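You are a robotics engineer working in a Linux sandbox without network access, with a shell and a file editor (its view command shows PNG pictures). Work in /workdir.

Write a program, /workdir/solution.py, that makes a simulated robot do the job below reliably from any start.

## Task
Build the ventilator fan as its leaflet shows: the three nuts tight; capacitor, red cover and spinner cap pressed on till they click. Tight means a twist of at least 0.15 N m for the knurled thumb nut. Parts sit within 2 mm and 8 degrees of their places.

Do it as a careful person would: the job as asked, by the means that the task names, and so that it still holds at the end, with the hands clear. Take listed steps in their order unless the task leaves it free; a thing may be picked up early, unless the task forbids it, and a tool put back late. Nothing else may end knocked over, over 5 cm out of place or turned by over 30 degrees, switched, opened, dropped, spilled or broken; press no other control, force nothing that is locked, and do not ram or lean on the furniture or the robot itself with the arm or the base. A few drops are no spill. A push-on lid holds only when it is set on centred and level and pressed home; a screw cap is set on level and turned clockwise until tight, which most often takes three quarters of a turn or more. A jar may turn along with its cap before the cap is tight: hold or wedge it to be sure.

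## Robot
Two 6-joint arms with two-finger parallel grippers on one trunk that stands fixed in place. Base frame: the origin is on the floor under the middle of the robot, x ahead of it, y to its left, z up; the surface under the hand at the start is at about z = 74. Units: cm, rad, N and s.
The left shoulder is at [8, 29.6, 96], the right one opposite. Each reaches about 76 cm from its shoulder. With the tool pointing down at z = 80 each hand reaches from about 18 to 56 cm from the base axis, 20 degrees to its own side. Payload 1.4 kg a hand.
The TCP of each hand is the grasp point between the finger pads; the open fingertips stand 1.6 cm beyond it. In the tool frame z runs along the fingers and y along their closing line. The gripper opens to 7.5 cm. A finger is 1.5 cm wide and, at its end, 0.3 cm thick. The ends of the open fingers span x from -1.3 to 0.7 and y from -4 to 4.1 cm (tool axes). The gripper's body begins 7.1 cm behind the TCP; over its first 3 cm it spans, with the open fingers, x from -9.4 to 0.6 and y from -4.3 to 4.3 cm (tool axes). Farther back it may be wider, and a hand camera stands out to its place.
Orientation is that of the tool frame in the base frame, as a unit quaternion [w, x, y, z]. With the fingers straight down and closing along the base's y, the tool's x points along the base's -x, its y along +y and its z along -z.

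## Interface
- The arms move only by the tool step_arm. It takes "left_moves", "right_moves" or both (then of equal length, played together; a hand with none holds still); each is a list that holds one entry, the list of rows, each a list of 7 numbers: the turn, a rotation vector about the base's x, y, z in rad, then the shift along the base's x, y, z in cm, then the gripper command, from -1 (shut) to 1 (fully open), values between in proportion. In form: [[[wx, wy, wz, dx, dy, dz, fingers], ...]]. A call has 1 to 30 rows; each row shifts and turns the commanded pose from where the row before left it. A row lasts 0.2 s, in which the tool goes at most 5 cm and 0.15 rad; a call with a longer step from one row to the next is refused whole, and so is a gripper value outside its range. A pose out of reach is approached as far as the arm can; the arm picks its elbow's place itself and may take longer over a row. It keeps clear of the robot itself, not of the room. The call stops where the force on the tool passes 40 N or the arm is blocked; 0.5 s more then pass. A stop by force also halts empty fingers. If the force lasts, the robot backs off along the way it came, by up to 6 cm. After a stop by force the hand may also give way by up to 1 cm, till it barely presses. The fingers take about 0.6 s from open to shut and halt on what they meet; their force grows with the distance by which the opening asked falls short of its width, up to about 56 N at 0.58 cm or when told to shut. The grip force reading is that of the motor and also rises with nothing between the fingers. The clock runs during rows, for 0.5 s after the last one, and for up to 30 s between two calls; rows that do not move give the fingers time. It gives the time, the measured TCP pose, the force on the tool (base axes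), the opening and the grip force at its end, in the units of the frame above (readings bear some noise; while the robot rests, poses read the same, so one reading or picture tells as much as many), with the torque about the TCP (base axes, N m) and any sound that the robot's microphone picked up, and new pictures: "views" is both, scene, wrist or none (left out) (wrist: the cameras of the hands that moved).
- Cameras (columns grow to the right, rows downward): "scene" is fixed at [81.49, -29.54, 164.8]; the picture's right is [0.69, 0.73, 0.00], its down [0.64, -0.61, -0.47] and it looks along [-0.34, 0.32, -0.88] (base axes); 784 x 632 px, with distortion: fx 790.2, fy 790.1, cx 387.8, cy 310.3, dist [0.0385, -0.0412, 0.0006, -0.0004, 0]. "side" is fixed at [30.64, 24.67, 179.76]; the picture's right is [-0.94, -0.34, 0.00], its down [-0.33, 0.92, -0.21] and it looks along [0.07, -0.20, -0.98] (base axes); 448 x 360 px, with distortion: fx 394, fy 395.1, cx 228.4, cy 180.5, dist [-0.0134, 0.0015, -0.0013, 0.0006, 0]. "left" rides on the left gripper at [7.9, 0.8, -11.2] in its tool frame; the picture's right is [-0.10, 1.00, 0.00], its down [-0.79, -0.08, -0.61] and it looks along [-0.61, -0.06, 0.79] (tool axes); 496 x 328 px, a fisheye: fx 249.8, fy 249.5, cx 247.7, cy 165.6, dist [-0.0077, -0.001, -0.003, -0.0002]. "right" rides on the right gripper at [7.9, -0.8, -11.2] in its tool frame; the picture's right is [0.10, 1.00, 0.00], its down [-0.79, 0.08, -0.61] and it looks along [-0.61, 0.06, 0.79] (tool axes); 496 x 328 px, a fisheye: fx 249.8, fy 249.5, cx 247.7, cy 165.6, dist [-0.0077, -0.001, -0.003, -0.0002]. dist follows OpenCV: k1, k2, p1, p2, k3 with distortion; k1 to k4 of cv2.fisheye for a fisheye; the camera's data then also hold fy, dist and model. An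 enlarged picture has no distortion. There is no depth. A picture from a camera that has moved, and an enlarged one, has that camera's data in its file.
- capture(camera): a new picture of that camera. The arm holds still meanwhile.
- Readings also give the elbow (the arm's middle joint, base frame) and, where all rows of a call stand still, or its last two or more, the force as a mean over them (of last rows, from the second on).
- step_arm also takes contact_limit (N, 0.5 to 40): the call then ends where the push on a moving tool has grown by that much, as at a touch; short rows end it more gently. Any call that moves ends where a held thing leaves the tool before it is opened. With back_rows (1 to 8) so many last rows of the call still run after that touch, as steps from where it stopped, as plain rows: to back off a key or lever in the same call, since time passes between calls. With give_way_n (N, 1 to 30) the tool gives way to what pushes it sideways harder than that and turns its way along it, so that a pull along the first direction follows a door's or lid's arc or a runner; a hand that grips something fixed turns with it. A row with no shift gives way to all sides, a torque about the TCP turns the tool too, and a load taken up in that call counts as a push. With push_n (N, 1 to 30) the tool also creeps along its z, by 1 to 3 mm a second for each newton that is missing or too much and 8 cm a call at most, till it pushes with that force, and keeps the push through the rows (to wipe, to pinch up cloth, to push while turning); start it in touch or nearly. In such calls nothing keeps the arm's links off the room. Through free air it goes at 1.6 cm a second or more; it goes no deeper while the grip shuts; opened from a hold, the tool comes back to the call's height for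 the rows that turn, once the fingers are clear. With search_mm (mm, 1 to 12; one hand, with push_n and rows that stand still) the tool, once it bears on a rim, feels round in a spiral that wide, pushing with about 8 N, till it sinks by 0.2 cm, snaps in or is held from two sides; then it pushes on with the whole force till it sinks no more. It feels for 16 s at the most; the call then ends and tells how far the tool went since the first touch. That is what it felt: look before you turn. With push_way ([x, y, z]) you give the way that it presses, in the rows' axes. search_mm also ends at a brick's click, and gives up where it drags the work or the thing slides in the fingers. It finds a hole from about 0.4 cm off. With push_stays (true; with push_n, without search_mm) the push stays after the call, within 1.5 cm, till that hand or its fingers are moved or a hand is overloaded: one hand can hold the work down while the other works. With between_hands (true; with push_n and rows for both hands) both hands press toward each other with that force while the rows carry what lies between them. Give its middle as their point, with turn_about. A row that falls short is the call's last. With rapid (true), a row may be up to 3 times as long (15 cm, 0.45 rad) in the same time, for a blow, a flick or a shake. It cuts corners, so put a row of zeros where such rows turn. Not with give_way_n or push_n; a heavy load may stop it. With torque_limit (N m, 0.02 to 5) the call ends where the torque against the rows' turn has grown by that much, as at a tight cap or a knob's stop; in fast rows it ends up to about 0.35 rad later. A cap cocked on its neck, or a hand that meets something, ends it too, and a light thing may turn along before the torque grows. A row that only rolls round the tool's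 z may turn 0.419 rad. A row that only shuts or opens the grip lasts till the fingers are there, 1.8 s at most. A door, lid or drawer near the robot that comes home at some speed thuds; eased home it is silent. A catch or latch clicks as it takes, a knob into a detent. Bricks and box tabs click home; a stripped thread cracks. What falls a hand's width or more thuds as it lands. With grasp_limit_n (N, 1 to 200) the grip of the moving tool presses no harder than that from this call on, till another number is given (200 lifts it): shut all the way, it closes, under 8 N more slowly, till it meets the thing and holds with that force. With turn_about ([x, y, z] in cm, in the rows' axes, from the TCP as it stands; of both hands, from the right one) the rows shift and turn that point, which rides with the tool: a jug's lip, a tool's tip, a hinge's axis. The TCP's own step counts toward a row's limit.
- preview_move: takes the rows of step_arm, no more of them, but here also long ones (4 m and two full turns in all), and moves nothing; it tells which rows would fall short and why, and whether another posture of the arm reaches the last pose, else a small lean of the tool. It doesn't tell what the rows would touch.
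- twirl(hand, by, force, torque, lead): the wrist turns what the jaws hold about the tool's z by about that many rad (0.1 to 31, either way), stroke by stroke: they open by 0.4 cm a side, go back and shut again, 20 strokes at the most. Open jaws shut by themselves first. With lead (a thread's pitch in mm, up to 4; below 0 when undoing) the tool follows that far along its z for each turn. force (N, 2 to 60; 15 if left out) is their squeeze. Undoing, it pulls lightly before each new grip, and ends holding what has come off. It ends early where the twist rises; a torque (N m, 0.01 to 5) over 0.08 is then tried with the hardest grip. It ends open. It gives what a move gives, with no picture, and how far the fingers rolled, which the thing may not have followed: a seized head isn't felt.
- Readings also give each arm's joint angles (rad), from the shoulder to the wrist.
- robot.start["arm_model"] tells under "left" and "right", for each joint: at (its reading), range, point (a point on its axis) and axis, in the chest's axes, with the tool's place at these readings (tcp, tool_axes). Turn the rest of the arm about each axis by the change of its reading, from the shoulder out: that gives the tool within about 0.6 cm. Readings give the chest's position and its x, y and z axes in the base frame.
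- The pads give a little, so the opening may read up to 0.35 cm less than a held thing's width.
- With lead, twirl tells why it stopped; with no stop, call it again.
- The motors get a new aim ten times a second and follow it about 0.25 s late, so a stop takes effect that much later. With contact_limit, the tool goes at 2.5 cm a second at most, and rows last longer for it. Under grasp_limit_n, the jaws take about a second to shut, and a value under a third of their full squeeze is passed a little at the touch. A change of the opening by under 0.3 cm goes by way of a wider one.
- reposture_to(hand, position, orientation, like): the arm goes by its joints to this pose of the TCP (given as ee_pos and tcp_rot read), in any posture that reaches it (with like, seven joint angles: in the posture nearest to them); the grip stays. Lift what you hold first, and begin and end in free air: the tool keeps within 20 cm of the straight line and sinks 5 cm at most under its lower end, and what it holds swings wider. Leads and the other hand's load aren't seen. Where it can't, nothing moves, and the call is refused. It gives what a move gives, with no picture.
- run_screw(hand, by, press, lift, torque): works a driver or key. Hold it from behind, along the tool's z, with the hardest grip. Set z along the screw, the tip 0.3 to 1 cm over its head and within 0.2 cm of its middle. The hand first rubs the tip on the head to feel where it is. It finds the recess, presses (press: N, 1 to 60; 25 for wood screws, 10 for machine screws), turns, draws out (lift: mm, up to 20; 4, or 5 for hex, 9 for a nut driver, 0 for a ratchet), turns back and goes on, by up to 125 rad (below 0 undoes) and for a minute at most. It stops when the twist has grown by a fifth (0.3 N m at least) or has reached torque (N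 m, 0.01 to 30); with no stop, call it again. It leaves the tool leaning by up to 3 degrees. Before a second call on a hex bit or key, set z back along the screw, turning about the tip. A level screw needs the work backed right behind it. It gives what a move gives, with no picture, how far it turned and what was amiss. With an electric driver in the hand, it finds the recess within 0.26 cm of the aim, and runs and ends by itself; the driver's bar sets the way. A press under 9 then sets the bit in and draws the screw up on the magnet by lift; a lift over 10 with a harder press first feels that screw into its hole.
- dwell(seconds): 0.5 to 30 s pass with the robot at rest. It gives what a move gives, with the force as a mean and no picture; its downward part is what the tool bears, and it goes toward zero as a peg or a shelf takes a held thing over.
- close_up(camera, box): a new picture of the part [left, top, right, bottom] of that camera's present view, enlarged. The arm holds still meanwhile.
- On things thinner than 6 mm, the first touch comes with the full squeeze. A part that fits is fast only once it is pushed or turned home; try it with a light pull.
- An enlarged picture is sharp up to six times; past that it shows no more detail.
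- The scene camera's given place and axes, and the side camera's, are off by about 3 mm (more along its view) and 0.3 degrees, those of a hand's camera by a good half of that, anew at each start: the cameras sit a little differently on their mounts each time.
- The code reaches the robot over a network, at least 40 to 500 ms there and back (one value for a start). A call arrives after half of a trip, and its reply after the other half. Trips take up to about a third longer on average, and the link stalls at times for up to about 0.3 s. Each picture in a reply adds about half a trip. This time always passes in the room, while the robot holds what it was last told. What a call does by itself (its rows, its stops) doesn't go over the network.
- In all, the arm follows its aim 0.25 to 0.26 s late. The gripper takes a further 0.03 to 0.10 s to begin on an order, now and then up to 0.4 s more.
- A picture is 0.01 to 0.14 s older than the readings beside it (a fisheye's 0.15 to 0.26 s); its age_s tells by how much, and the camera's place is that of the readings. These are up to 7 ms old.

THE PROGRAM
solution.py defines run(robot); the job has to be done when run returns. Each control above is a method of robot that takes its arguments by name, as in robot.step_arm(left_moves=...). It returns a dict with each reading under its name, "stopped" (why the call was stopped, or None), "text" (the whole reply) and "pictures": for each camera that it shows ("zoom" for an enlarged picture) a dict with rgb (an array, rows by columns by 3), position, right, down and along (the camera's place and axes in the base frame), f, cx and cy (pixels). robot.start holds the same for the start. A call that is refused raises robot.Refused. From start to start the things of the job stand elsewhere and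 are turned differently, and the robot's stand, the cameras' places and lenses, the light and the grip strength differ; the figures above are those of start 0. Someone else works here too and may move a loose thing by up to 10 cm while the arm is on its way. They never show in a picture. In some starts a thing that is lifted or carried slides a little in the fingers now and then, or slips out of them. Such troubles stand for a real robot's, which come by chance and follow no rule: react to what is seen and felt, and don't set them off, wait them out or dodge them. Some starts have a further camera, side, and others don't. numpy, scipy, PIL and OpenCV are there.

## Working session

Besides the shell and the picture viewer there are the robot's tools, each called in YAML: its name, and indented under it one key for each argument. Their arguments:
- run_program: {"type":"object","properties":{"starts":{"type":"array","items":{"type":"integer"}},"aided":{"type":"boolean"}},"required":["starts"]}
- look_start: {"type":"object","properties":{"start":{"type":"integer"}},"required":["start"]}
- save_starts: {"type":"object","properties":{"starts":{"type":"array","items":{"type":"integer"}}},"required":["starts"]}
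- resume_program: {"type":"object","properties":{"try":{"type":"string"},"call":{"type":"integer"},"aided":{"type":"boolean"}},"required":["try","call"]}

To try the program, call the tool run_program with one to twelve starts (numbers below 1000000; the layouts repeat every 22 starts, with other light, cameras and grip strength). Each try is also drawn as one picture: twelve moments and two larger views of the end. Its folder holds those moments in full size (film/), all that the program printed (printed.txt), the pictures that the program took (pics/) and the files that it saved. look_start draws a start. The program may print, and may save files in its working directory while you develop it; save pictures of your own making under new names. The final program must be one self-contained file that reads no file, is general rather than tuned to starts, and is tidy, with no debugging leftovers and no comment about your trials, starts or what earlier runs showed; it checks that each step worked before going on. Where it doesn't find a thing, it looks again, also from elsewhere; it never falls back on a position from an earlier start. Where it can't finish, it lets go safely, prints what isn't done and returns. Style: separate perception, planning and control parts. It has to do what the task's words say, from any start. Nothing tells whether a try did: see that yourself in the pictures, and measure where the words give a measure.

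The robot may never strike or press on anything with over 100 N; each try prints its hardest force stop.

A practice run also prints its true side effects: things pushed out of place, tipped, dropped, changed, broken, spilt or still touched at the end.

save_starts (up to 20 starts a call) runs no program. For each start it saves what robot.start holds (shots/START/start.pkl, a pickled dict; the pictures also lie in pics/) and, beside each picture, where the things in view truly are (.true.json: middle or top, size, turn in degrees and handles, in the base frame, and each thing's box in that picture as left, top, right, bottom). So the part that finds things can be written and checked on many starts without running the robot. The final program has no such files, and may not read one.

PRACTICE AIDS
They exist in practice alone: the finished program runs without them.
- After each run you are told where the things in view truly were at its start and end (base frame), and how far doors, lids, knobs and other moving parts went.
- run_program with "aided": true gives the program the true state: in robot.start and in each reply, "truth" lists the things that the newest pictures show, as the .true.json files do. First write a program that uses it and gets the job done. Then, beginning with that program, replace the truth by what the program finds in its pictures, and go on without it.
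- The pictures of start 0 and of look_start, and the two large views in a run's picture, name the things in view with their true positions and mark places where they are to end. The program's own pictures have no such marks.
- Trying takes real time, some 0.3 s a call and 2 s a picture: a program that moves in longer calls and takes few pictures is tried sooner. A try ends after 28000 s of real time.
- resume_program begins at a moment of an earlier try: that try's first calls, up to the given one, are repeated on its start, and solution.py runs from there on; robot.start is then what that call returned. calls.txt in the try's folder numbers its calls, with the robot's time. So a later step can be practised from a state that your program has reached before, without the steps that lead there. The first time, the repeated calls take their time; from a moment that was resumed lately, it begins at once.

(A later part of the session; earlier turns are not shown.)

```bash
cd /workdir && cat src/h_planning.py | head -400
```

```text
# ======================================================================================
# Planning: the room, and clearances in it
# ======================================================================================

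class Room:
    """The things on the table, the bounds of the table itself, and finds that proved false."""

    def __init__(self):
        self.things, self.ruled_out, self.last_missed = [], [], np.array([70, 10, TABLE])
        self.near, self.left = 18.5, 40.0

    @property
    def frame(self):
        return self.of_kind(FRAME)[0]

    def of_kind(self, kind):
        return [thing for thing in self.things if thing.kind is kind]

    def loose(self, kind=None):
        fixed = [part for thing in self.things for part in thing.fitted]
        return [thing for thing in self.without(*fixed)
                if thing.kind not in (BOARD, LEAFLET, FRAME) and kind in (None, thing.kind)]

    def missing(self):
        return [kind for kind in dict.fromkeys(KIT) for _ in range(KIT.count(kind) - len(self.of_kind(kind)))]

    def without(self, *things):
        return [thing for thing in self.things if thing not in things]

    def cleared_of(self, *things):
        """The room as it would be without some things."""
        room = copy.copy(self)
        room.things = self.without(*things)
        return room

    def around(self, thing):
        """The things that stand in the same column as a thing."""
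        return [other for other in self.without(thing) if norm((other.middle - thing.middle)[:2]) < 1]

    def is_ruled_out(self, thing):
        return any(other.kind is thing.kind and norm(other.middle - thing.middle) < 2 for other in self.ruled_out)

    def support(self, place):
        """The height of the table, the board or the frame's plate under a place."""
        for thing in self.of_kind(BOARD) + self.of_kind(FRAME):
            slab = thing.solids[0]
            if (np.abs(carry(inverse(thing.at), [*place[:2], TABLE])[:2]) < slab.half[:2]).all():
                return TABLE + slab.middle[2] + slab.half[2]
        return TABLE

    def levels(self, place, within):
        return {self.support(place + within * shift) for shift in pixel_grid([-1, -1], [1, 1], 3) @ [EX, EY]}

    def bounds_clearance(self, points):
        """How far some points stay from the wall, and from the table and the robot's stand."""
        x, y, z = points.T
        return (self.left - y).min(), min((z - TABLE).min(), np.maximum(x - self.near, z - TABLE - 14).min())


def clearance(body, corners, things):
    """How far a body with these corners stays from some things; exact up to about 2 cm."""
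    low, high = corners.min(0) - 2, corners.max(0) + 2
    least, clouds = 2.0, []
    for thing in things:
        size = thing.kind.radius + thing.kind.height / 2
        if (thing.middle + size > low).all() and (thing.middle - size < high).all():
            cloud = carry(thing.at, thing.kind.cloud)
            clouds.append(cloud[((cloud > low) & (cloud < high)).all(1)])
            if thing.kind.radius > 2.5:
                least = min(least, thing.distance(corners).min())
    if clouds and len(points := np.vstack(clouds)):
        least = min(least, body.distance(points).min())
    return least


def hand_clearance(room, tool, opening, things):
    """The hand's least distances from the things, from the wall and from the table."""
    hand = Body(finger_solids(round(10 * opening)) + PALM + CAMERA_MOUNT, tool)
    corners = hand.outline()
    return clearance(hand, corners, things), *room.bounds_clearance(corners)


def load_clearance(room, kind, at, things):
    corners = carry(at, kind.outline)
    return min(clearance(Body(kind.solids, at), corners, things), *room.bounds_clearance(corners))


def footprint_distance(thing, points):
    planes = ConvexHull(thing.outline()[:, :2]).equations
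    return (points[:, :2] @ planes[:, :2].T + planes[:, 2]).max(1)


def backed_off(tool, distance):
    return shifted(tool, -distance * tool[:3, 2])


def awkwardness(arm, tools):
    """A cost for how near its limits an arm comes at some poses; None if one is out of reach."""
    worst = 0.0
    for tool in tools:
        q = arm.calibration.readings(tool)
        if q is None:
            return None
        worst = max(worst, 0.25 * abs(q[5]) + 0.4 * abs(q[4] - np.pi / 2) + 2 * max(0, 0.7 - q[2])
                    + 4 * max(0, 0.1 - limit_margin(q)))
    return worst


def crowding(room, tools, opening, things, least=0.05):
    """A cost for how near the hand comes to things at some poses; None if it meets one."""
    worst = 0.0
    for tool in tools:
        from_things, from_wall, from_table = hand_clearance(room, tool, opening, things)
        if from_things < least or min(from_wall, from_table) < 0.05:
            return None
        worst = max(worst, 3 * (0.7 - from_things), 2.5 * (1.4 - from_wall))
    return worst


def cheapest(options, *stages):
    """A good option and its cost. Each stage adds a cost, or None to reject; later ones run only as needed."""
    queue = [(0.0, k, 0, 0.0, option) for k, option in enumerate(options)]
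    while queue:
        _, k, done, cost, option = heapq.heappop(queue)
        if done == len(stages):
            return option, cost
        if (extra := stages[done](option)) is not None:
            heapq.heappush(queue, (cost + extra - 0.5 * done, k, done + 1, cost + extra, option))
    return None, np.inf


def widest_opening(room, tool, width, things):
    """How far the fingers can open from a width, there and on their way out."""
    for spare in (1.6, 1.2, 0.8):
        opening = min(width + spare, WIDEST)
        if all(hand_clearance(room, backed_off(tool, back), opening, things)[0] > 0.2 for back in (0, 1.5)):
            return opening
    return min(width + 0.5, WIDEST)


def way_up(room, thing):
    """How far a thing must rise till it is off any peg or holder."""
    return next((rise for rise in (1.3, 2.2) if load_clearance(
        room, thing.kind, shifted(thing.at, (rise - 0.7) * EZ), room.without(thing)) > 0.1), 3.0)


def way_out(room, tool, thing, way=None):
    """How far the hand must back off, against its fingers or another way, till they are past a thing."""
    way = tool[:3, 2] if way is None else way
    for distance in np.arange(2.0, 12, 0.5):
        if hand_clearance(room, shifted(tool, -distance * way), 0, [thing])[0] > 1.2:
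            return distance
    return 12.0


def hidden_share(eye, thing, things):
    """How much of a thing the others hide from an eye."""
    sights = thing.middle + 0.8 * (thing.outline() - thing.middle)[::1 + len(thing.kind.outline) // 20] - eye
    near = [other for other in things if norm(other.middle - eye) < 20 + other.kind.radius]
    return np.mean(np.any([other.cast(eye, unit(sights))[0] < norm(sights) for other in near], 0))


# ======================================================================================
# Planning: grips
# ======================================================================================

LEANS = degrees(-35, 55)


class Grip:
    """A way to hold a thing: hold is the tool's pose in the thing's frame at the pose start.

    The hand comes in along way, from the distance back. Before that it looks from higher by lift.
    Where the fingers meet the thing askew, they may shut farther than its width by slack.
    """

    def __init__(self, start, hold, width, cost, slack=0.0):
        self.start, self.hold, self.width, self.cost, self.slack = start, hold, width, cost, slack
        self.tool, self.opening = start @ hold, WIDEST
        self.way, self.back, self.lift = self.tool[:3, 2], 0.0, 0.0

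    def before(self, distance):
        return shifted(self.tool, -distance * self.way)

    @property
    def lookout(self):
        return shifted(self.before(self.back), self.lift * EZ)


def closing_lines(at, width):
    """The level lines along which the fingers can close on a band, in its thing's frame, and the widths."""
    up = at[2, :3]
    if not np.isscalar(width):
        return [(sign * line, w) for line, w in zip((EX, EY), width) for sign in (1, -1) if abs(line @ up) < 0.35]
    if abs(up[2]) > 0.98:
        return [(rot([0, 0, angle])[:, 1], width) for angle in degrees(0, 350, 10)]
    return [(sign * unit(np.cross(EZ, up)), width) for sign in (1, -1)]


def reaching(room, thing, at, turn, point, depth, width):
    """The hold whose fingertips go so far past a point of a thing, or as far as the ground lets them.

    Slanting fingers end in a corner, which has to come at least level with the point.
    """
    axes = at[:3, :3] @ turn
    sine, roll, cosine = np.abs(axes[2])
    floor = min(thing.outline()[:, 2].min(), room.support(thing.middle))
    beyond = min(depth, (carry(at, point)[2] - floor - 0.12 - 0.6 * sine - (width / 2 + 1) * roll) / cosine)
    ahead = (axes[:, 2] * [1, 1, 0]) @ at[:3, :3] * (max(0, 0.75 * sine - beyond) + 0.2)
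    return pose(turn, point + ahead - turn[:, 2] * (FINGERTIP - beyond))


def band_grips(room, thing, leans):
    """Grips round a thing's axis. Their lean is the tilt that the tool has when the thing is upright."""
    starts = [thing.at] + [thing.end_for_end()] * thing.kind.two_ended
    for at, (band, low, high) in itertools.product(starts, thing.kind.bands):
        for (line, width), lean in itertools.product(closing_lines(at, band), leans):
            turn = tool_turn(np.arctan2(-line[0], line[1]), lean)
            slant = angle_between(at[:3, :3] @ turn[:, 2], -EZ)
            depth = np.clip((high - low) / 2, 0.25, 0.9)
            lowest = min(low + depth * max(0, np.cos(lean)) + 0.58 * abs(np.sin(lean)), high - 0.15)
            heights = [lowest] + [high - 0.45] * int(lean < -0.3 and high - lowest > 0.7)
            for height in heights if slant < 0.99 else []:
                hold = reaching(room, thing, at, turn, EZ * height, depth, width)
                yield Grip(at, hold, width, (abs(lean) + slant) / 2)


def plain_grips(room, thing):
    """Grips across a thing's thickest part, however it lies.

    On a round side the fingers need not close level, and on a box not quite square to its sides.
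    """
    kind, axes = thing.kind, thing.at[:3, :3]
    lying, box, point = abs(axes[2, 2]) < 0.25, kind in (FUSE, COVER), EZ * kind.patch[2]
    rolls = degrees(-30, 30, 10) if lying and not kind.period else [0.0]
    lines = [(line, roll) for line, _ in closing_lines(thing.at, kind.bands[0][0]) for roll in rolls]
    if abs(axes[2, 2]) < 0.1 and kind.height < 5.5:
        lines, point = lines + [(EZ, 0.0), (-EZ, 0.0)], kind.middle
    for (square, roll), skew, tilt in itertools.product(lines, degrees(-30, 30, 10) if box else [0.0], LEANS):
        line = rot(skew * axes[2]) @ square
        width, (x, y, _) = np.ptp(kind.outline @ line), axes @ line
        turn = rot(roll * EZ) @ axes.T @ tool_turn(np.arctan2(-x, y), tilt)
        hold = reaching(room, thing, thing.at, turn, point, 0.7, width)
        if width < WIDEST - 0.6 and (carry(hold, FINGERTIP * EZ) - point) @ turn[:, 2] > 0.15 * abs(roll):
            slack = width - np.ptp(kind.outline @ square)
            yield Grip(thing.at, hold, width, abs(tilt) + 2 * abs(roll) + 4 * abs(skew), slack)


def reach_cost(arm, near, spare, grip):
    """A cost for reaching a grip with some cm to spare; near is a tool pose to keep close to."""
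    outward = unit((grip.tool[:3, 3] - arm.linkage.base) * [1, 1, 0])
    cost = awkwardness(arm, [shifted(grip.tool, spare * outward), shifted(grip.tool, 1.5 * EZ), grip.before(4)])
    change = 0 if near is None or cost is None else 2 * norm(offset_between(near, grip.tool)[3:])
    return None if cost is None else cost + grip.cost + change


def entry_cost(room, thing, grip):
    """A cost for getting the fingers round a thing. It chooses how far they open for that."""
    if hand_clearance(room, grip.tool, grip.width + 0.4, [thing])[0] < 0:
        return None
    way_in = [grip.before(distance) for distance in (0, 1.5, 3)]
    for spare, extra in ((1.6, 0.0), (1.0, 0.4), (0.6, 1.0)):
        grip.opening = min(grip.width + spare, WIDEST)
        cost = crowding(room, way_in, grip.opening, room.without(thing), 0.08 + 0.1 * min(thing.misses, 2))
        if cost is not None:
            return cost + extra
    return None


def lookout_cost(room, arm, thing, grip):
    """A cost for seeing a thing before the fingers go in. It chooses where the hand waits for that."""
    grip.back = way_out(room, grip.tool, thing, grip.way) + (thing.rival is not None)
    low = TABLE + 5 - (grip.before(grip.back) @ arm.calibration.lens())[2, 3]
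    for lift in np.arange(np.clip(low, 0, 2.5), 5.1, 1.25):
        grip.lift = lift
        hidden = hidden_share((grip.lookout @ arm.calibration.lens())[:3, 3], thing, room.without(thing))
        if hidden < 0.25:
            break
    cost = crowding(room, [grip.before(grip.back), grip.lookout], grip.opening, room.without(thing), 0.3)
    if cost is None or hidden > 0.6 or arm.calibration.readings(grip.lookout) is None:
        return None
    return cost + 0.3 * grip.lift + 2 * max(0, hidden - 0.25)


def best_grip(room, arm, thing, grips, onward=lambda grip: 0.0, near=None):
    """The best grip with which an arm can lift a thing, and its cost. Each miss asks for wider margins."""
    if norm((thing.middle - arm.linkage.base)[:2]) > 74:
        return None, np.inf
    return cheapest(grips, partial(reach_cost, arm, near, 0.4 * min(thing.misses, 3)), partial(entry_cost, room, thing),
                    partial(lookout_cost, room, arm, thing), onward)


# ======================================================================================
# Planning: errands, in each of which an arm brings a thing elsewhere
# ======================================================================================

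SITE = np.array([33.0, 0.0])
NUT_OPENING = 3.4


def best_release(room, arm, hold, width, places, rise, things, onward=lambda at: 0.0):
    """The best of some (cost, pose) pairs for a held thing that comes from so far above, and its cost."""
    def tools(at):
        return [shifted(at @ hold, EZ * height) for height in (0, rise, rise / 2)]

    def reach(place):
        cost = awkwardness(arm, tools(place[1])[:2] + [shifted(place[1] @ hold, -0.7 * EZ)])
        return None if cost is None else cost + place[0]

    def room_for(place):
        way_back = [backed_off(place[1] @ hold, back) for back in (2.5, 5, 7.5) if (place[1] @ hold)[2, 2] > -0.99]
        return crowding(room, tools(place[1]) + way_back, width + 0.6, things)

    best, cost = cheapest(places, reach, room_for, lambda place: onward(place[1]))
    return best and best[1], cost


def turns_of(at, period):
    return [at @ upright(0, 0, 0, angle) for angle in np.arange(0, 2 * np.pi - 0.01, period or np.radians(10))]


def free_spots(room, arm, thing, takers, keep_clear):
    """Some (cost, place) pairs on the table that have room round them and suit an arm and one of the takers."""
    x, y = np.meshgrid(np.arange(room.near + 6, 50, 1.5), np.arange(-44, room.left - 7, 1.5))
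    spots = np.stack([x.ravel(), y.ravel()], 1)
    size = max(thing.kind.radius, thing.kind.height / 2)
    gaps = np.min([footprint_distance(other, spots) for other in [*room.without(thing), *keep_clear]], 0) - size
    reach = np.min([norm(spots - taker.linkage.base[:2]) for taker in takers], 0)
    gaps[reach > 46] = 0
    costs = (0.4 * np.maximum(5.5 - gaps, 0) + 0.25 * np.maximum(np.abs(reach - 35) - 5, 0)
             + 0.1 * np.maximum(norm(spots - arm.linkage.base[:2]) - 42, 0)
             + 0.015 * norm(spots - thing.middle[:2]) + 0.15 * np.maximum(29 - spots[:, 0], 0))
    chosen = []
    for k in np.argsort(costs):
        if gaps[k] > 1.2 and len(chosen) < 7 and all(norm(spots[k] - spot) > 5 for _, spot in chosen):
            chosen.append((costs[k], spots[k]))
    return chosen


def resting_places(kind, turn, spots):
    """The (cost, pose) pairs for a thing with some turn, and any turn about the vertical, at these spots."""
    at = pose(turn, -(turn @ kind.middle) * [1, 1, 0] - EZ * (kind.outline @ turn[2]).min())
    return [(cost, upright(*spot, TABLE, yaw) @ at) for cost, spot in spots for yaw in degrees(0, 345, 15)]


class Errand:
    """Takes a thing to a free spot and stands it upright there, for one of the takers to go on with.

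    sequel makes the errand that has to be possible from there.
    """

    rise = 1.5

    def __init__(self, room, arm, thing, takers=(), keep_clear=(), sequel=None):
        self.room, self.arm, self.thing = room, arm, thing
        self.takers, self.keep_clear, self.sequel = takers or [arm], keep_clear, sequel
        self.grip, self.cost, self.prospects = None, np.inf, {}

    def grips(self):
        return band_grips(self.room, self.thing, LEANS)

    def spots(self):
        return free_spots(self.room, self.arm, self.thing, self.takers, self.keep_clear)

    def places(self, hold):
        return resting_places(self.thing.kind, np.eye(3), self.spots)

    def onward(self, at):
        """A cost for going on from a pose; None if the sequel is not possible from there."""
        if not self.sequel:
            return 0.0
        left, room = Thing(self.thing.kind, at), self.room.cleared_of(self.thing)
        yaw = yaw_of(at) % left.kind.period if left.kind.period and abs(at[2, 2]) > 0.9 else 0
        key = tuple(np.r_[left.middle[:2], 4 * at[:2, 2], 4 * yaw].round())
        if key not in self.prospects:
            self.prospects[key] = min(self.sequel(room, arm, left).plan().cost for arm in self.takers)
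        return 0.3 * self.prospects[key] if np.isfinite(self.prospects[key]) else None

    def release(self, hold, width, drop=0.0, onward=None):
        """The best pose in which to let the thing go, and its cost.

        That is over its place by drop or, where the fingertips reach past its underside, by as much as they need.
        """
        tips = hold @ np.array([(x, y * (width / 2 + 0.55), FINGERTIP, 1) for x in (-0.55, 0.6) for y in (-1, 1)]).T
        places = [(cost, at, max(drop, TABLE + 0.08 - (at[2] @ tips).min())) for cost, at in self.places(hold)]
        places = [(cost + 4 * gap, shifted(at, gap * EZ)) for cost, at, gap in places if gap < 0.7]
        return best_release(self.room, self.arm, hold, width, places, self.rise, self.room.without(self.thing),
                            onward or self.onward)

    def destination(self):
        """Where to let the thing go, as it truly lies in the fingers; None if there is no such pose."""
        places = (self.release(self.arm.hold, self.arm.grip.width, drop, onward)[0]
                  for onward in (self.onward, lambda at: 0.0) for drop in (0, 0.15, 0.3, 0.5))
        return next((place for place in places if place is not None), None)

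    def sort_of(self, hold):
        """What the release depends on."""
        return tuple(hold[2].round(1))
```

```bash
cd /workdir && cat src/h_planning.py | tail -n +401
```

```text
    def plan(self, near=None):
        costs = {}

        def release_cost(grip):
            key = grip.width, self.sort_of(grip.hold)
            if key not in costs:
                costs[key] = self.release(grip.hold, grip.width)[1]
            return costs[key] if np.isfinite(costs[key]) else None

        self.grip, self.cost = best_grip(self.room, self.arm, self.thing, self.grips(), release_cost, near)
        self.cost += self.thing.misses
        return self


class Moving(Errand):
    """Takes a thing to a free spot and leaves it lying as it does."""

    def grips(self):
        return plain_grips(self.room, self.thing)

    def places(self, hold):
        return resting_places(self.thing.kind, self.thing.at[:3, :3], self.spots)

    def sort_of(self, hold):
        return tuple((self.thing.at @ hold)[2].round(1))


class Tipping(Moving):
    """Takes a thing that stands on its head to a free spot and lays it on its side."""

    def grips(self):
        return (grip for grip in super().grips() if grip.slack < 0.01)

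    def places(self, hold):
        upended = rot(swing(self.thing.at[:3, 2], -EZ)) @ self.thing.at[:3, :3]
        return [place for sign in (1, -1)
                for place in resting_places(self.thing.kind, upended @ rot(sign * np.pi / 2 * hold[:3, 1]), self.spots)]


class Raking(Errand):
    """Drags a low thing a few cm with the fingertips, to where the fingers can get round it."""

    LENGTH = 4.5

    def grips(self):
        """The fingers come down behind the thing, as a fork or shut; far out they lie on their side."""
        thing, width = self.thing, 2 * min(self.thing.kind.radius, self.thing.kind.height)
        ground, corners = self.room.support(thing.middle), thing.outline() - thing.middle
        shapes = [(tilt, 0.0, opening) for tilt in degrees(0, 50, 10) for opening in (0.5 * width, 0.0)]
        shapes += [(tilt, roll, 0.0) for tilt in degrees(54, 70, 4) for roll in degrees(-90, 90, 30) if abs(roll) > 0.1]
        for (tilt, roll, opening), heading in itertools.product(shapes, degrees(0, 350, 10)):
            turn = tool_turn(heading, tilt) @ rot(roll * EZ)
            tips = np.array([(x, y, FINGERTIP) for x in (-0.55, 0.6) for y in (-0.22, 0.22)]) @ turn.T
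            low = tips[tips[:, 2] < tips[:, 2].min() + 0.05].mean(0) if tilt else turn @ [0.6, 0, FINGERTIP]
            for skew in (0.0, 0.35, -0.35):
                way = -rot((heading + skew) * EZ)[:, 0]
                tip = np.r_[(thing.middle - way * (0.6 - (corners @ way).min()))[:2], ground + 0.15]
                grip = Grip(np.eye(4), pose(turn, tip - low), 0.0, tilt + abs(skew) + 0.7 * (opening == 0))
                grip.opening, grip.way, grip.stroke = opening, -EZ, self.LENGTH * way
                yield grip

    def run_up_cost(self, grip):
        """A cost for how much farther back the fingers must come down to clear the thing."""
        for distance in np.arange(0, 2.5, 0.3):
            tool = shifted(grip.tool, -distance * unit(grip.stroke))
            if hand_clearance(self.room, tool, grip.opening, [self.thing])[0] > 0.3:
                grip.tool, grip.end = tool, shifted(grip.tool, grip.stroke - 0.5 * distance * unit(grip.stroke))
                return distance
        return None

    def stroke_cost(self, grip):
        room, thing, others = self.room, self.thing, self.room.without(self.thing)
        gaps = [load_clearance(room, thing.kind, shifted(thing.at, part * grip.stroke + 0.35 * EZ), others)
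                for part in (0, 0.33, 0.67, 1)]
        blocked = min(gaps) < min(gaps[0], 0.1) - 0.1 or gaps[-1] < 0.1
        if blocked or room.support(thing.middle + 1.2 * grip.stroke) != room.support(thing.middle):
            return None
        tools = [shifted(tool, rise * EZ) for tool in (grip.tool, (grip.tool + grip.end) / 2, grip.end) for rise in (0, 2)]
        return None if awkwardness(self.arm, tools) is None else crowding(room, tools, grip.opening, others)

    def outlook(self, grip):
        """A cost for taking the thing after a stroke or, if that is still not possible, for its distance."""
        key = tuple(grip.stroke.round(1))
        if key not in self.prospects:
            left, room = Thing(self.thing.kind, shifted(self.thing.at, grip.stroke)), self.room.cleared_of(self.thing)
            self.prospects[key] = min(min(best_grip(room, arm, left, plain_grips(room, left))[1],
                                          0.15 * norm(left.middle - arm.linkage.base)) for arm in self.takers)
        return self.prospects[key]

    def plan(self, near=None):
        low = self.thing.outline()[:, 2].max() < self.room.support(self.thing.middle) + 2.9
        self.grip, self.cost = cheapest(self.grips() if low else [], partial(reach_cost, self.arm, near, 0),
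                                        self.run_up_cost, self.stroke_cost,
                                        partial(lookout_cost, self.room, self.arm, self.thing), self.outlook)
        return self


class Fitting(Errand):
    """Takes a part to its place on the frame."""

    def __init__(self, room, arm, thing, step):
        super().__init__(room, arm, thing)
        self.step, self.rise = step, step.gates[0] + 2.4

    def grips(self):
        return band_grips(self.room, self.thing, self.step.leans)

    def places(self, hold):
        return [(2 * short, shifted(at, short * EZ)) for short in np.arange(0, self.step.short + 0.01, 0.125)
                for at in turns_of(self.room.frame.at @ self.step.place, self.step.period)]

    def sort_of(self, hold):
        return super().sort_of(hold), round(10 * (yaw_of(hold @ pose(DOWN)) % self.step.period)) if self.step.period else 0


class Siting(Errand):
    """Takes the frame to where both arms work well."""

    def __init__(self, room, arm, site):
        super().__init__(room, arm, room.frame)
        self.site = site

    def places(self, hold):
        return [(10 * abs(yaw), self.site @ upright(0, 0, 0, yaw)) for yaw in (0, 0.06, -0.06)]

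    def sort_of(self, hold):
        return tuple(hold[:3].round(2).ravel())


def site_cost(at):
    """The frame stands best in the middle, with no stud between the shaft and the robot."""
    x, y = np.abs(at[:2, 3] - SITE)
    stud, holder = carry(at, [[*stud, 0] for stud in STUDS])[:, 0].min(), carry(at, [*HOLDER, 0])[0]
    return 0.1 * x * x + 0.06 * y * y + 0.8 * max(0, 30.5 - stud) + 0.6 * max(0, 27.5 - holder)


def in_the_way(room, site):
    """The things that lie where the frame is to stand."""
    plate = Thing(FRAME, site)
    return [thing for thing in room.without(room.frame)
            if footprint_distance(plate, carry(thing.at, thing.kind.cloud)).min() < 1.0]


def choose_site(room, arms):
    """A pose for the frame to which an arm can bring it, with as little as can be to clear away."""
    frame = room.frame
    sites = [upright(*SITE + shift, TABLE, yaw) for shift in pixel_grid([-2, -8], [6, 8], 5)
             for yaw in yaw_of(frame.at) + degrees(-80, 80, 20)]

    def clearing(site):
        things = in_the_way(room, site)
        return 2.5 * len(things) if all(thing in room.loose() and thing.kind is not ROTOR for thing in things) else None

    def carrying(site):
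        if site is frame.at:
            return 0.0
        cost = min(Siting(room.cleared_of(*in_the_way(room, site)), arm, site).plan().cost for arm in arms)
        return 1 + 0.3 * cost if np.isfinite(cost) else None

    return cheapest([frame.at, *sites], site_cost, clearing, carrying)[0]


def first_feasible(*groups):
    """The cheapest errand of the first group that has one which can be done."""
    for errands in groups:
        best = min((errand.plan() for errand in errands), key=lambda errand: errand.cost, default=None)
        if best and best.grip:
            return best
    return None


def removal(room, arms, thing, keep_clear):
    """An errand that takes a thing out of the way."""
    return first_feasible([Errand(room, arm, thing, arms, keep_clear) for arm in arms],
                          [Moving(room, arm, thing, arms, keep_clear) for arm in arms])


def ways_on(room, arm, thing, step, takers):
    """The errands that bring a thing nearer to its place, the most direct one first."""
    fitting = partial(Fitting, step=step)
    standing = [] if thing.kind is ROTOR else [Errand(room, arm, thing, takers, sequel=fitting)]
    if thing.tilt > 2.3 and not thing.kind.two_ended:
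        others = [Tipping(room, arm, thing, takers), Moving(room, arm, thing, takers, sequel=Tipping)]
    elif abs(thing.at[2, 2]) < 0.25:
        others = [Moving(room, arm, thing, takers, sequel=Errand if standing else fitting)]
    else:
        others = []
    return [fitting(room, arm, thing), *standing, *others]


def next_errand(room, arms, step):
    """The errand that fits a part for a step, or else one that brings it to lie better."""
    if not (things := room.loose(step.kind)):
        return None
    hold = pose(DOWN, EZ * (step.kind.bands[0][2] + FINGERTIP - 0.4))
    takers = [arm for arm in arms if Fitting(room, arm, things[0], step).release(hold, 2.0)[0] is not None] or arms
    ways = [ways_on(room, arm, thing, step, takers) for arm in arms for thing in things]
    return first_feasible(*([way[k] for way in ways if k < len(way)] for k in range(4)))


def raking_errand(room, arms, step):
    return first_feasible([Raking(room, arm, thing, arms) for arm in arms for thing in room.loose(step.kind)])


def roundabout_errand(room, arms, step):
    """For a part that cannot be taken: an errand that drags it, or removes a neighbour that is in the way."""
    things = room.loose(step.kind)
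    gaps = {other: min(norm(other.middle - thing.middle) for thing in things) - other.kind.radius
            for other in room.loose() if things and other not in things}
    for planner in (next_errand, raking_errand):
        if errand := planner(room, arms, step):
            return errand
        obstacles = sorted((other for other in gaps if gaps[other] < 16), key=gaps.get)[:5]
        if not planner(room.cleared_of(*obstacles), arms, step):
            continue
        for other in obstacles[::-1]:
            rest = [obstacle for obstacle in obstacles if obstacle is not other]
            if rest and planner(room.cleared_of(*rest), arms, step):
                obstacles = rest
        for other in obstacles:
            if errand := removal(room, arms, other, [Thing(PROPELLER, pose(None, other.middle))]):
                return errand
    return None


def nut_stroke(room, arm, step, hold, things):
    """A nut's pose at the start of the longest clockwise stroke that the hand can make, and the stroke's angle."""
    places = turns_of(room.frame.at @ step.place, 0)[::-1]
    free = [awkwardness(arm, [at @ hold, shifted(at @ hold, 3.5 * EZ)]) is not None
            and crowding(room, [at @ hold], NUT_OPENING, things) is not None
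            and crowding(room, [at @ hold], NUT_OPENING, room.of_kind(ROTOR), 0.4) is not None for at in places]
    runs = [len(list(itertools.takewhile(bool, free[k:] + free[:k]))) - 1 for k in range(len(free))]
    first, count = int(np.argmax(runs)), min(max(runs), 17)
    if count < 4:
        return None, 0.0
    return places[(first + (max(runs) - count) // 2) % len(places)], count * 2 * np.pi / len(places)


# ======================================================================================
# Planning: viewpoints and routes
# ======================================================================================

def viewpoint(room, arm, point, distance, swerve=0.0, tilt=0.1):
    """A pose of the tool, high over all things, from which its camera sees a point; None if there is none."""
    way = (point - arm.linkage.base) * [1, 1, 0]
    turn = tool_turn(np.arctan2(way[1], way[0]) + swerve, tilt)
    best = pose(turn, point - turn @ (arm.calibration.lens()[:3, 3] + distance * np.array([-0.35, 0, 0.94])))
    for pull, height in itertools.product(sorted(range(-8, 30, 2), key=abs), (87, 92)):
        tool = shifted(best, EZ * max(0, height - best[2, 3]) - pull * unit(way))
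        if arm.calibration.readings(tool, 0.08) is not None and min(hand_clearance(room, tool, WIDEST, room.things)) > 1.9:
            return tool
    return None


def folded(swivel):
    return np.array([swivel, -0.45, 1.9, 1.5, np.pi / 2, 0])


def out_of_view(linkage, eye):
    """The folded posture in which an arm hides least of the table from the scene camera's eye."""
    rays = unit(pixel_grid([22, -42], [72, 42], 24) @ [EX, EY] + TABLE * EZ - eye)

    def hidden(q):
        tool, joints = linkage.chain(q)
        limbs = strung(np.vstack([joints, tool[:3, 3]]), 3) - eye
        return (norm(np.cross(limbs[:, None], rays)).min(0) < 7).mean()

    swivels = [0.0, 0.5] if linkage.sign > 0 else [0.5, 0.0, -0.6, -1.2]
    return min(map(folded, swivels), key=hidden)


def raised(arm, tool, height):
    """Joint readings for the tool lifted to a height, and drawn in as far as that takes."""
    tool = shifted(tool, EZ * max(0, height - tool[2, 3]))
    inward = unit((arm.linkage.base - tool[:3, 3]) * [1, 1, 0])
    for pull in sorted(range(-12, 25), key=abs):
        q = arm.calibration.readings(shifted(tool, inward * pull))
        if q is not None:
            return q
    return None


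def route(room, arm, goal):
    """Joint readings along the lowest way to the goal's on which the hand and its load stay clear."""
    things = room.without(arm.load)

    def gap(q):
        tool = arm.calibration.tool(q)
        least = min(hand_clearance(room, tool, arm.opening, things))
        if arm.load:
            least = min(least, load_clearance(room, arm.load.kind, tool @ inverse(arm.hold), things))
        return least

    ends = [(arm.linkage.tool(q)[:3, 3], gap(q)) for q in (arm.q, goal)]
    best, best_shortfall = [arm.q, goal], np.inf
    for height in (0, 80, 84, 88, 92, 96, 100):
        start, end = arm.tool, arm.calibration.tool(goal)
        off_wall = [shifted(tool, min(0, room.left - 12 - tool[1, 3]) * EY) for tool in (start, end)]
        vias = [raised(arm, tool, height) for tool in (start, *off_wall, end) if height]
        path = [arm.q] + [q for q in vias if q is not None] + [goal]
        shortfall = 0.0
        for q in strung(np.array(path), 0.04):
            place = arm.linkage.tool(q)[:3, 3]
            wanted = min(1.8, *(free - 0.15 + 0.3 * norm((place - point)[:2]) for point, free in ends))
            shortfall = max(shortfall, wanted - gap(q))
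            if shortfall >= best_shortfall:
                break
        if shortfall < best_shortfall:
            best, best_shortfall = path, shortfall
        if shortfall <= 0:
            break
    return best
```

```bash
cd /workdir && cat src/i_arm.py src/d_parts.py
```

```text
# ======================================================================================
# Control: one arm
# ======================================================================================

STILL = [np.zeros(6)]
STIFFNESS, SAG = 4.5, 0.5


class Setback(Exception):
    """A step did not go as planned; it may be tried again."""


class FrameLost(Setback):
    """The frame has to be found again."""


class Link:
    """The robot and its newest readings."""

    def __init__(self, robot):
        self.robot, self.readings, self.snaps = robot, dict(robot.start), 0

    def call(self, control, **arguments):
        try:
            reply = getattr(self.robot, control)(**arguments)
        except self.robot.Refused as refusal:
            raise Setback(f"the robot refused {control}: {refusal}") from refusal
        self.readings.update(reply)
        self.snaps += any(line.startswith("heard") and ("snap" in line or "click" in line)
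                          for line in reply["text"].splitlines())
        return reply

    def close_up(self, camera, box):
        return self.call("close_up", camera=camera, box=[int(round(side)) for side in box])["pictures"]["zoom"]

    def scene(self):
        """A sharp view of the whole table, from nine enlarged pictures."""
        whole = self.call("capture", camera="scene")["pictures"]["scene"]
        size = np.array(whole["rgb"].shape[1::-1])
        corners = pixel_grid([0, 0], 0.627 * size, 3)
        return View(stitched(whole, [self.close_up("scene", [*low, *(low + 0.372 * size)]) for low in corners]))


def box_round(pixels, size, margin, aspect=1.0):
    """A box inside a picture of that size, round some pixels, not enlarged more than is sharp."""
    low, high = np.clip([pixels.min(0) - margin, pixels.max(0) + margin], 0, size)
    width = np.clip(max((high - low) * [1, aspect]), size[0] / 6, min(size[0], size[1] * aspect))
    extent = np.array([width, width / aspect])
    corner = np.clip((low + high - extent) / 2, 0, size - extent)
    return [*corner, *(corner + extent)]


class Arm:
    """Moves one hand. Poses of the tool are true ones, as the calibration tells them.

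    aim is where the readings are meant to be. What the joints' lag needs on top of that stays in the
    robot's command from move to move.
    """

    def __init__(self, link, side):
        self.link, self.side = link, side
        self.linkage = Linkage(side, link.readings["chest position"])
        self.optics = link.robot.start["pictures"][side]
        self.parked = folded(0.0 if side == "left" else -0.3)
        self.out_of_view = out_of_view(self.linkage, np.array(link.robot.start["pictures"]["scene"]["position"]))
        self.aim = self.linkage.tool(self.q)
        self.calibration = Calibration(self.linkage, inverse(self.aim) @ camera_pose(self.optics))
        self.calibrated, self.asked = False, WIDEST
        self.load, self.hold, self.grip = None, None, None

    def reading(self, name):
        return self.link.readings[f"{self.side}_{name}"]

    @property
    def q(self):
        return np.delete(self.reading("joint angles"), 2)

    @property
    def tool(self):
        return self.calibration.tool(self.q)

    @property
    def opening(self):
        return self.reading("gripper_width")

    @property
    def load_pose(self):
        return self.tool @ inverse(self.hold)

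    @property
    def lost_load(self):
        return self.load is not None and self.opening < max(0.12, 0.6 * (self.grip.width - self.grip.slack) - 0.1)

    def joints_for(self, tool):
        """The joint readings for a pose or, if that is just too far, for one a little nearer."""
        inward = unit(self.linkage.base - tool[:3, 3])
        for pull in np.arange(0, 2, 0.15):
            if (q := self.calibration.readings(shifted(tool, pull * inward), -0.1)) is not None:
                return q
        raise Setback(f"the {self.side} arm cannot reach that far")

    def send(self, rows, **options):
        """Plays rows of shifts and turns. It gives why the arm was stopped, if it was."""
        fingers = float(np.clip(2 * self.asked / WIDEST - 1, -1, 1))
        for first in range(0, len(rows), 30):
            moves = [[*map(float, row[3:]), *map(float, row[:3]), fingers] for row in rows[first:first + 30]]
            reply = self.link.call("step_arm", **{f"{self.side}_moves": [moves]}, **options)
            stopped = reply["stopped"]
            if stopped or "out of reach" in reply["text"]:
                self.aim = self.linkage.tool(self.q)
            if self.lost_load:
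                raise Setback(f"the {self.load.kind.name} slipped out of the fingers")
            if stopped:
                return stopped
        return None

    def play(self, joints, wait=0, rest=0, **options):
        aims = [self.aim] + [self.linkage.tool(q) for q in joints]
        self.aim = aims[-1]
        return self.send(wait * STILL + [offset_between(a, b) for a, b in itertools.pairwise(aims)] + rest * STILL,
                         **options)

    def follow(self, path, speed=18.0):
        """Goes through some joint readings, starting and ending gently."""
        fine = np.vstack([strung(np.array(path), 0.02), path[-1]])
        tools = [self.linkage.tool(q) for q in fine]
        steps = np.array([offset_between(a, b) for a, b in itertools.pairwise(tools)])
        times = np.r_[0, np.cumsum(np.maximum(norm(steps[:, :3]) / speed, norm(steps[:, 3:]) / 0.65) + 1e-9)]
        count = int(times[-1] / 0.2) + 3
        pace = np.minimum(np.minimum(np.arange(count), np.arange(count)[::-1]) * 0.4 + 0.25, 1)
        at_times = np.cumsum(pace) / pace.sum() * times[-1]
        self.aim = tools[0]
        joints = np.column_stack([np.interp(at_times, times, column) for column in fine.T])
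        if stopped := self.play(joints, rest=1):
            raise Setback(f"the {self.side} arm was stopped on its way: {stopped}")

    def glide(self, goal, speed=5.0, spin=0.5, **options):
        """Goes straight to a pose. It gives why the arm was stopped, if it was."""
        start = self.calibration.tool(self.linkage.joints(self.aim))
        offset = offset_between(start, goal)
        count = int(max(norm(offset[:3]) / (0.2 * speed), norm(offset[3:]) / (0.2 * spin))) + 1
        return self.play([self.joints_for(nudged(start, offset * (k + 1) / count)) for k in range(count)], **options)

    def nudge(self, offset, rows=2):
        """Moves the command by a small offset from where the tool is, and leaves the aim as it was."""
        step = offset_between(self.linkage.tool(self.q), self.linkage.tool(self.joints_for(nudged(self.tool, offset))))
        rows = max(rows, int(max(norm(step[:3]), norm(step[3:]) / 0.1)) + 1)
        return self.send([step / rows] * rows + STILL)

    def close_in(self, goal, way=-EZ, stride=0.5, careful=1.5):
        """Comes to a pose along a line in short strides, making up for the joints' lag at each.

        Going on in one direction keeps the joints' friction the same. It gives how far off the hand ends.
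        """
        idle, before = 0, np.inf
        for count in range(9):
            error = offset_between(self.tool, goal)
            left = error[:3] @ way
            idle, before = idle + (left > before - 0.08), left
            if count and left < 0.1 or idle > 2:
                break
            advance = left - careful if left > careful + stride else left / max(np.ceil(left / stride - 0.2), 1)
            gain = 0.7 if count else 0.9
            if self.nudge(np.r_[gain * (error[:3] - left * way) + advance * way, gain * error[3:] * (count < 2)]):
                return np.inf
        self.aim = self.linkage.tool(self.joints_for(goal))
        return norm(offset_between(self.tool, goal)[:3])

    def back_to(self, goal):
        """Draws the hand back to a pose, however far its command has run on into what it touched."""
        for _ in range(3):
            way = goal[:3, 3] - self.tool[:3, 3]
            self.aim = self.linkage.tool(self.q)
            self.glide(shifted(goal, 0.6 * unit(way)), rest=1)
            if (goal[:3, 3] - self.tool[:3, 3]) @ unit(way) < 0.7:
                return

    def set_fingers(self, opening):
        self.asked = opening
        self.send(2 * STILL)

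    def ease_off(self):
        self.send(10 * STILL, push_n=1, push_way=[0, 0, -1])
        self.aim[2, 3] = self.reading("ee_pos")[2] - np.clip(self.reading("mean force")[2] / STIFFNESS, 0, 1.5)

    def push(self, force, seconds):
        """Pushes straight down, then eases off to a light touch."""
        self.send(round(seconds / 0.2) * STILL, push_n=force, push_way=[0, 0, -1])
        self.ease_off()

    def wiggle(self, force):
        """Bears down for a moment while the aim circles, too little to slide but enough to free a jam."""
        depth = self.aim[2, 3] - self.reading("ee_pos")[2] + force / STIFFNESS
        angles = np.arange(15) * np.pi / 3
        swell = np.minimum(np.minimum(np.arange(15), np.arange(15)[::-1]) / 2, 1)
        path = np.stack([0.4 * np.cos(angles), 0.4 * np.sin(angles), -depth + 0 * angles], 1) * swell[:, None]
        self.send([np.r_[step, 0, 0, 0] for step in np.diff(path, axis=0)])

    def picture_of(self, points, margin=1.0):
        """A picture round some points, and the joint readings when it was taken."""
        camera = self.tool @ self.calibration.lens()
        local = carry(inverse(camera), points)
        across = norm(local[:, :2])
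        pixels = local[:, :2] * (np.arctan2(across, local[:, 2]) / across)[:, None] * self.optics["f"]
        pixels += [self.optics["cx"], self.optics["cy"]]
        size = np.array(self.optics["rgb"].shape[1::-1])
        margin *= self.optics["f"] / norm(local.mean(0))
        picture = self.link.close_up(self.side, box_round(pixels, size, margin))
        q = self.linkage.joints(camera_pose(picture) @ inverse(self.calibration.mount))
        return picture, self.q if q is None else q


# ======================================================================================
# Models: the fan's parts. Each has its origin in the middle of its underside
# ======================================================================================

STUDS = [4.8 * np.array([np.cos(a), np.sin(a)]) for a in np.radians([-90, 30, 150])]
CLIP, HOLDER, ROTOR_FOOT = (-6.2, -4.8), (5.8, -5.2), 1.13


def sleeve(bore, radius, low, high, colour, x=0.0, y=0.0, chamfer=0.0, **options):
    profile = [(bore, low), (radius, low), (radius, high), (bore, high)]
    if chamfer:
        profile[2:] = [(radius, high), (bore + chamfer, high), (bore, high - chamfer)]
    return Lathe(profile, colour, x, y, **options)


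def ears(low, high, bore, colour):
    solids = []
    for x, y in STUDS:
        solids.append(sleeve(bore, 0.75, low, high, colour, x, y))
        solids.append(Box((1.2, 1.1, high - low), (0.8 * x, 0.8 * y, (low + high) / 2), colour,
                          np.arctan2(y, x), weight=0))
    return solids


class Kind:
    """What all things of one sort share.

    patch is what catches the eye: its colour, its width and the height of its middle. period is the turn
    about z after which they look the same (0 for any turn). bands are the places for the fingers: the
    width there, and from which height to which. contrast is under 1 where its edges show faintly.
    """

    def __init__(self, name, solids, patch, period=0.0, bands=(), two_ended=False, contrast=1.0):
        self.name, self.solids, self.patch, self.contrast = name, solids, patch, contrast
        self.period, self.bands, self.two_ended = period, bands, two_ended
        self.outline = Body(solids).outline()
        self.height, self.radius = self.outline[:, 2].max(), norm(self.outline[:, :2]).max()
        self.middle = EZ * self.height / 2
        self.cloud = np.vstack([solid.cloud() for solid in solids])


FRAME = Kind("frame", [
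    Box((17, 15, 0.3), (0, 0, 0.55), "plate", bevel=0.08),
    Box((5.0, 1.6, 0.01), (0, 5.83, 0.705), "white"),
    Lathe([(2.75, 0.7), (3.34, 0.7), (3.34, 2.85), (3.03, 2.85), (3.03, 2.4), (2.75, 2.4)], "grey", blind=[0]),
    sleeve(1.54, 2.75, 0.7, 0.9, "grey", blind=[0, 1]),
    Lathe([(1.21, 0.7), (1.54, 0.7), (1.54, 1.79), (1.29, 1.79), (1.21, 1.71)], "grey", blind=[0, 1]),
    sleeve(0.58, 1.21, 0.7, 1.2, "grey", blind=[0, 1]),
    sleeve(1.28, 1.53, 0.7, 2.1, "black", *CLIP, chamfer=0.13),
    Box((3.18, 2.2, 0.97), (*HOLDER, 1.185), "brown", bevel=0.03),
    Box((2.48, 1.3, 0.01), (*HOLDER, 1.675), "brown"),
    *ears(0.7, 1.4, 0.0, "grey"),
    *(Lathe([(0, 1.4), (0.22, 1.4), (0.22, 6.55), (0.1, 6.7), (0, 6.7)], "steel", *stud) for stud in STUDS),
    sleeve(0, 0.5, 0, 0.4, "grey", weight=0),
], ("grey", 6.7, 1.8), 2 * np.pi, [(6.7, 1.3, 2.85)])
BOARD = Kind("board", [
    Box((27.05, 16.25, 1.2), (0, 0, 0.6), "wood", bevel=0.1),
    sleeve(0.48, 1.58, 1.2, 2.05, "brown", 10.5),
    *(sleeve(0, 0.2, 1.2, 2.7, "steel", 5.1, y) for y in (-5.4, 0, 5.4)),
    *(sleeve(0, 0.22, 1.2, 1.7, "steel", *at) for at in ((-5.7, -5.4), (-5.7, 0), (-5.7, 5.4), (-0.3, 5.4))),
], ("wood", 20, 1.0), 2 * np.pi)
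LEAFLET = Kind("leaflet", [
    Sheet([(0, -21, 0), (0, 21, 0), (15.3, 21, 25.7), (15.3, -21, 25.7), (0, -21, 0)], "white"),
    Sheet([(0, -21, 0), (19.5, -21, 0), (19.5, 21, 0), (0, 21, 0)], "white"),
], ("white", 35, 13), 2 * np.pi)
CAPACITOR = Kind("capacitor", [
    Lathe([(0, 0), (1.26, 0), (1.26, 2.1), (1.26, 3.9), (1.26, 4.83), (1.12, 5.0), (0, 5.0)],
          ["white", "blank", "print", "white", "white", "white", "white"], blind=[2, 3]),
], ("white", 3.2, 2.5), bands=[(2.5, 2.2, 4.8)])
FUSE = Kind("fuse carrier", [
    Box((2.4, 1.2, 2.0), (0, 0, 1.0), "blank", bevel=0.1),
    Box((1.7, 0.8, 0.1), (0, 0, 1.95), "print", weight=0),
], ("white", 2.2, 1.0), np.pi, [((2.4, 1.2), 0.85, 2.0)])
COVER = Kind("red cover", [
    Box((3.9, 2.9, 3.1), (0, 0, 1.55), "red", bevel=0.25),
], ("red", 4.0, 1.55), np.pi, [((3.9, 2.9), 1.0, 2.9)])
TUBE = Kind("tube", [
    sleeve(0.27, 0.6, 0, 4.0, "black", chamfer=0.08),
], ("black", 2.0, 2.0), bands=[(1.2, 1.5, 4.0)], two_ended=True)
BEARING = Kind("bearing", [
    Lathe([(0.42, 0), (0.6, 0), (0.95, 0), (1.2, 0), (1.2, 0.75), (1.15, 0.8), (0.95, 0.8), (0.6, 0.8), (0.47, 0.8),
           (0.42, 0.75)], ["steel", "red", "steel", "steel", "steel", "steel", "red", "steel", "steel", "steel"]),
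], ("red", 2.2, 0.7), bands=[(2.4, 0.3, 0.8)], two_ended=True)
STATOR = Kind("stator", [
    sleeve(1.75, 3.0, 0.78, 3.02, "steel"),
    Lathe([(1.9, 3.05), (2.6, 3.05), (2.61, 3.44), (2.5, 3.7), (2.25, 3.8), (2.0, 3.7), (1.89, 3.44)], "copper",
          smooth=range(7), blind=[0, 1]),
    sleeve(1.9, 2.6, 0, 0.75, "copper", weight=0),
], ("copper", 6.0, 3.2), bands=[(6.0, 1.6, 3.0)], two_ended=True)
ROTOR = Kind("rotor", [
    sleeve(0, 0.39, 0, 1.46, "steel", blind=[2]),
    sleeve(0, 1.636, 1.46, 3.47, "steel"),
    sleeve(0, 0.39, 3.47, 6.27, "steel"),
    Lathe([(0, 6.27), (0.288, 6.27), (0.288, 9.9), (0.2, 10), (0, 10)], "steel"),
], ("steel", 3.3, 2.5), bands=[(0.78, 4.7, 6.2), (0.58, 6.7, 9.8)], contrast=0.7)
SPACER = Kind("nylon spacer", [
    sleeve(0.42, 0.75, 0, 1.0, "white", chamfer=0.06),
], ("white", 1.5, 0.5), bands=[(1.5, 0.25, 1.0)], two_ended=True)
SHIELD = Kind("end shield", [
    sleeve(1.2, 3.35, 0, 1.57, "grey", blind=[0, 3]),
    sleeve(0.57, 1.58, 1.57, 2.75, "grey", blind=[0]),
    *ears(1.25, 1.6, 0.28, "grey"),
], ("grey", 6.7, 1.3), 2 * np.pi / 3, [(3.16, 1.8, 2.75)])
NUT = Kind("nut", [
    Lathe([(0.26, 0), (0.7, 0), (0.7, 0.48), (1.063, 0.48), (1.063, 1.4), (0.29, 1.4), (0.26, 1.37)], "brass"),
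], ("brass", 2.2, 0.9), bands=[(2.16, 0.48, 1.4)])
COLLAR = Kind("collar", [
    sleeve(0.315, 0.9, 0, 0.9, "orange", chamfer=0.05),
], ("orange", 1.8, 0.5), bands=[(1.8, 0.2, 0.9)], two_ended=True)
BLADE = [(1.3, -0.58, 0.25), (3.73, -1.73, 0.25), (4.95, -2.12, 0.25), (5.83, -1.6, 0.25), (6.2, 0, 0.7),
         (5.83, 1.6, 1.15), (4.95, 2.12, 1.15), (3.73, 1.73, 1.15), (1.3, 0.58, 1.15)]
PROPELLER = Kind("propeller", [
    Lathe([(0.31, 0), (1.49, 0), (1.49, 2.12), (1.41, 2.2), (0.31, 2.2)], "teal"),
    *(Sheet(carry(upright(0, 0, 0, k * 2 * np.pi / 5), BLADE), "teal") for k in range(5)),
], ("teal", 11.0, 0.9), 2 * np.pi / 5, [(3.0, 1.35, 2.2)])
CAP = Kind("spinner cap", [
    Lathe([(0.3, 0.08), (0.38, 0), (1.1, 0), (1.1, 1.18), (0.92, 1.58), (0.42, 2.02), (0, 2.02), (0, 0.7), (0.3, 0.7)],
          "white", smooth=[0, 3, 4, 5], blind=[8]),
], ("white", 2.2, 0.9), bands=[(2.2, 0.25, 1.18)])


class Thing(Body):
    """One thing in the room.

    error is how far off its place may be, and rival another pose that would have looked the same.
    fitted are the parts that it bears; misses counts the failed tries to take it.
    """

    def __init__(self, kind, at, error=0.6):
        super().__init__(kind.solids, at)
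        self.kind, self.error, self.fitted = kind, error, []
        self.rival, self.doubtful, self.misses = None, False, 0

    @property
    def middle(self):
        return carry(self.at, self.kind.middle)

    @property
    def tilt(self):
        return angle_between(self.at[:3, 2], EZ)

    def outline(self):
        return carry(self.at, self.kind.outline)

    def end_for_end(self):
        """The pose in which the thing would lie the other way round."""
        across = EY if abs(self.at[2, 1]) > 0.7 else EX
        return self.at @ turned(np.eye(4), np.pi * across, self.kind.middle)

    def move_to(self, at):
        for part in self.fitted:
            part.at = at @ inverse(self.at) @ part.at
        self.at = at


class Step:
    """A part's place on the frame.

    gates are its heights where it meets what guides it in. leans are those that the hand may have, short is
    how far over its seat the fingers may leave it, and rim the opening at which they can press on its top.
    """

    def __init__(self, kind, place, gates, rim, period=0.0, leans=(0.0,), short=0.0, on_shaft=False, clicks=False):
        self.kind, self.place, self.gates = kind, pose(None, place), [gate - place[2] for gate in gates]
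        self.rim, self.period, self.leans, self.short = rim, period, leans, short
        self.on_shaft, self.clicks = on_shaft, clicks
        self.fitter, self.done = None, False


def leaflet():
    foot, shoulder, tip = ROTOR_FOOT, ROTOR_FOOT + 6.27, ROTOR_FOOT + 10
    return [
        Step(CAPACITOR, (*CLIP, 0.8), [2.1], 0.6, clicks=True),
        Step(FUSE, (*HOLDER, 1.1), [1.67], 0.2, np.pi),
        Step(COVER, (*HOLDER, 0.7), [3.1, 1.67], 1.0, np.pi, clicks=True),
        *(Step(TUBE, (*stud, 1.4), [6.7], 0.7, short=0.5) for stud in STUDS),
        Step(BEARING, (0, 0, 1.2), [1.79], 1.5, short=0.5),
        Step(STATOR, (0, 0, 1.62), [2.85, 2.07], 4.3),
        Step(ROTOR, (0, 0, foot), [3.98, 3.2, 2.0], 0.1, leans=degrees(-35, 55)),
        Step(SPACER, (0, 0, foot + 3.47), [tip, shoulder], 1.0, short=1.0, on_shaft=True),
        Step(BEARING, (0, 0, foot + 4.47), [tip, shoulder], 1.5, short=0.5, on_shaft=True),
        Step(SHIELD, (0, 0, 4.17), [tip - 1.4, 5.45], 2.0, 2 * np.pi / 3, on_shaft=True),
        *(Step(NUT, (*stud, 5.77), [6.7], 1.2) for stud in STUDS),
        Step(COLLAR, (0, 0, shoulder), [tip], 1.0, short=0.5, on_shaft=True),
        Step(PROPELLER, (0, 0, shoulder + 0.9), [tip], 1.6, on_shaft=True),
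        Step(CAP, (0, 0, shoulder + 3.1), [tip], 0.9, on_shaft=True, clicks=True),
    ]


KIT = [BOARD, FRAME] + [step.kind for step in leaflet()]
```

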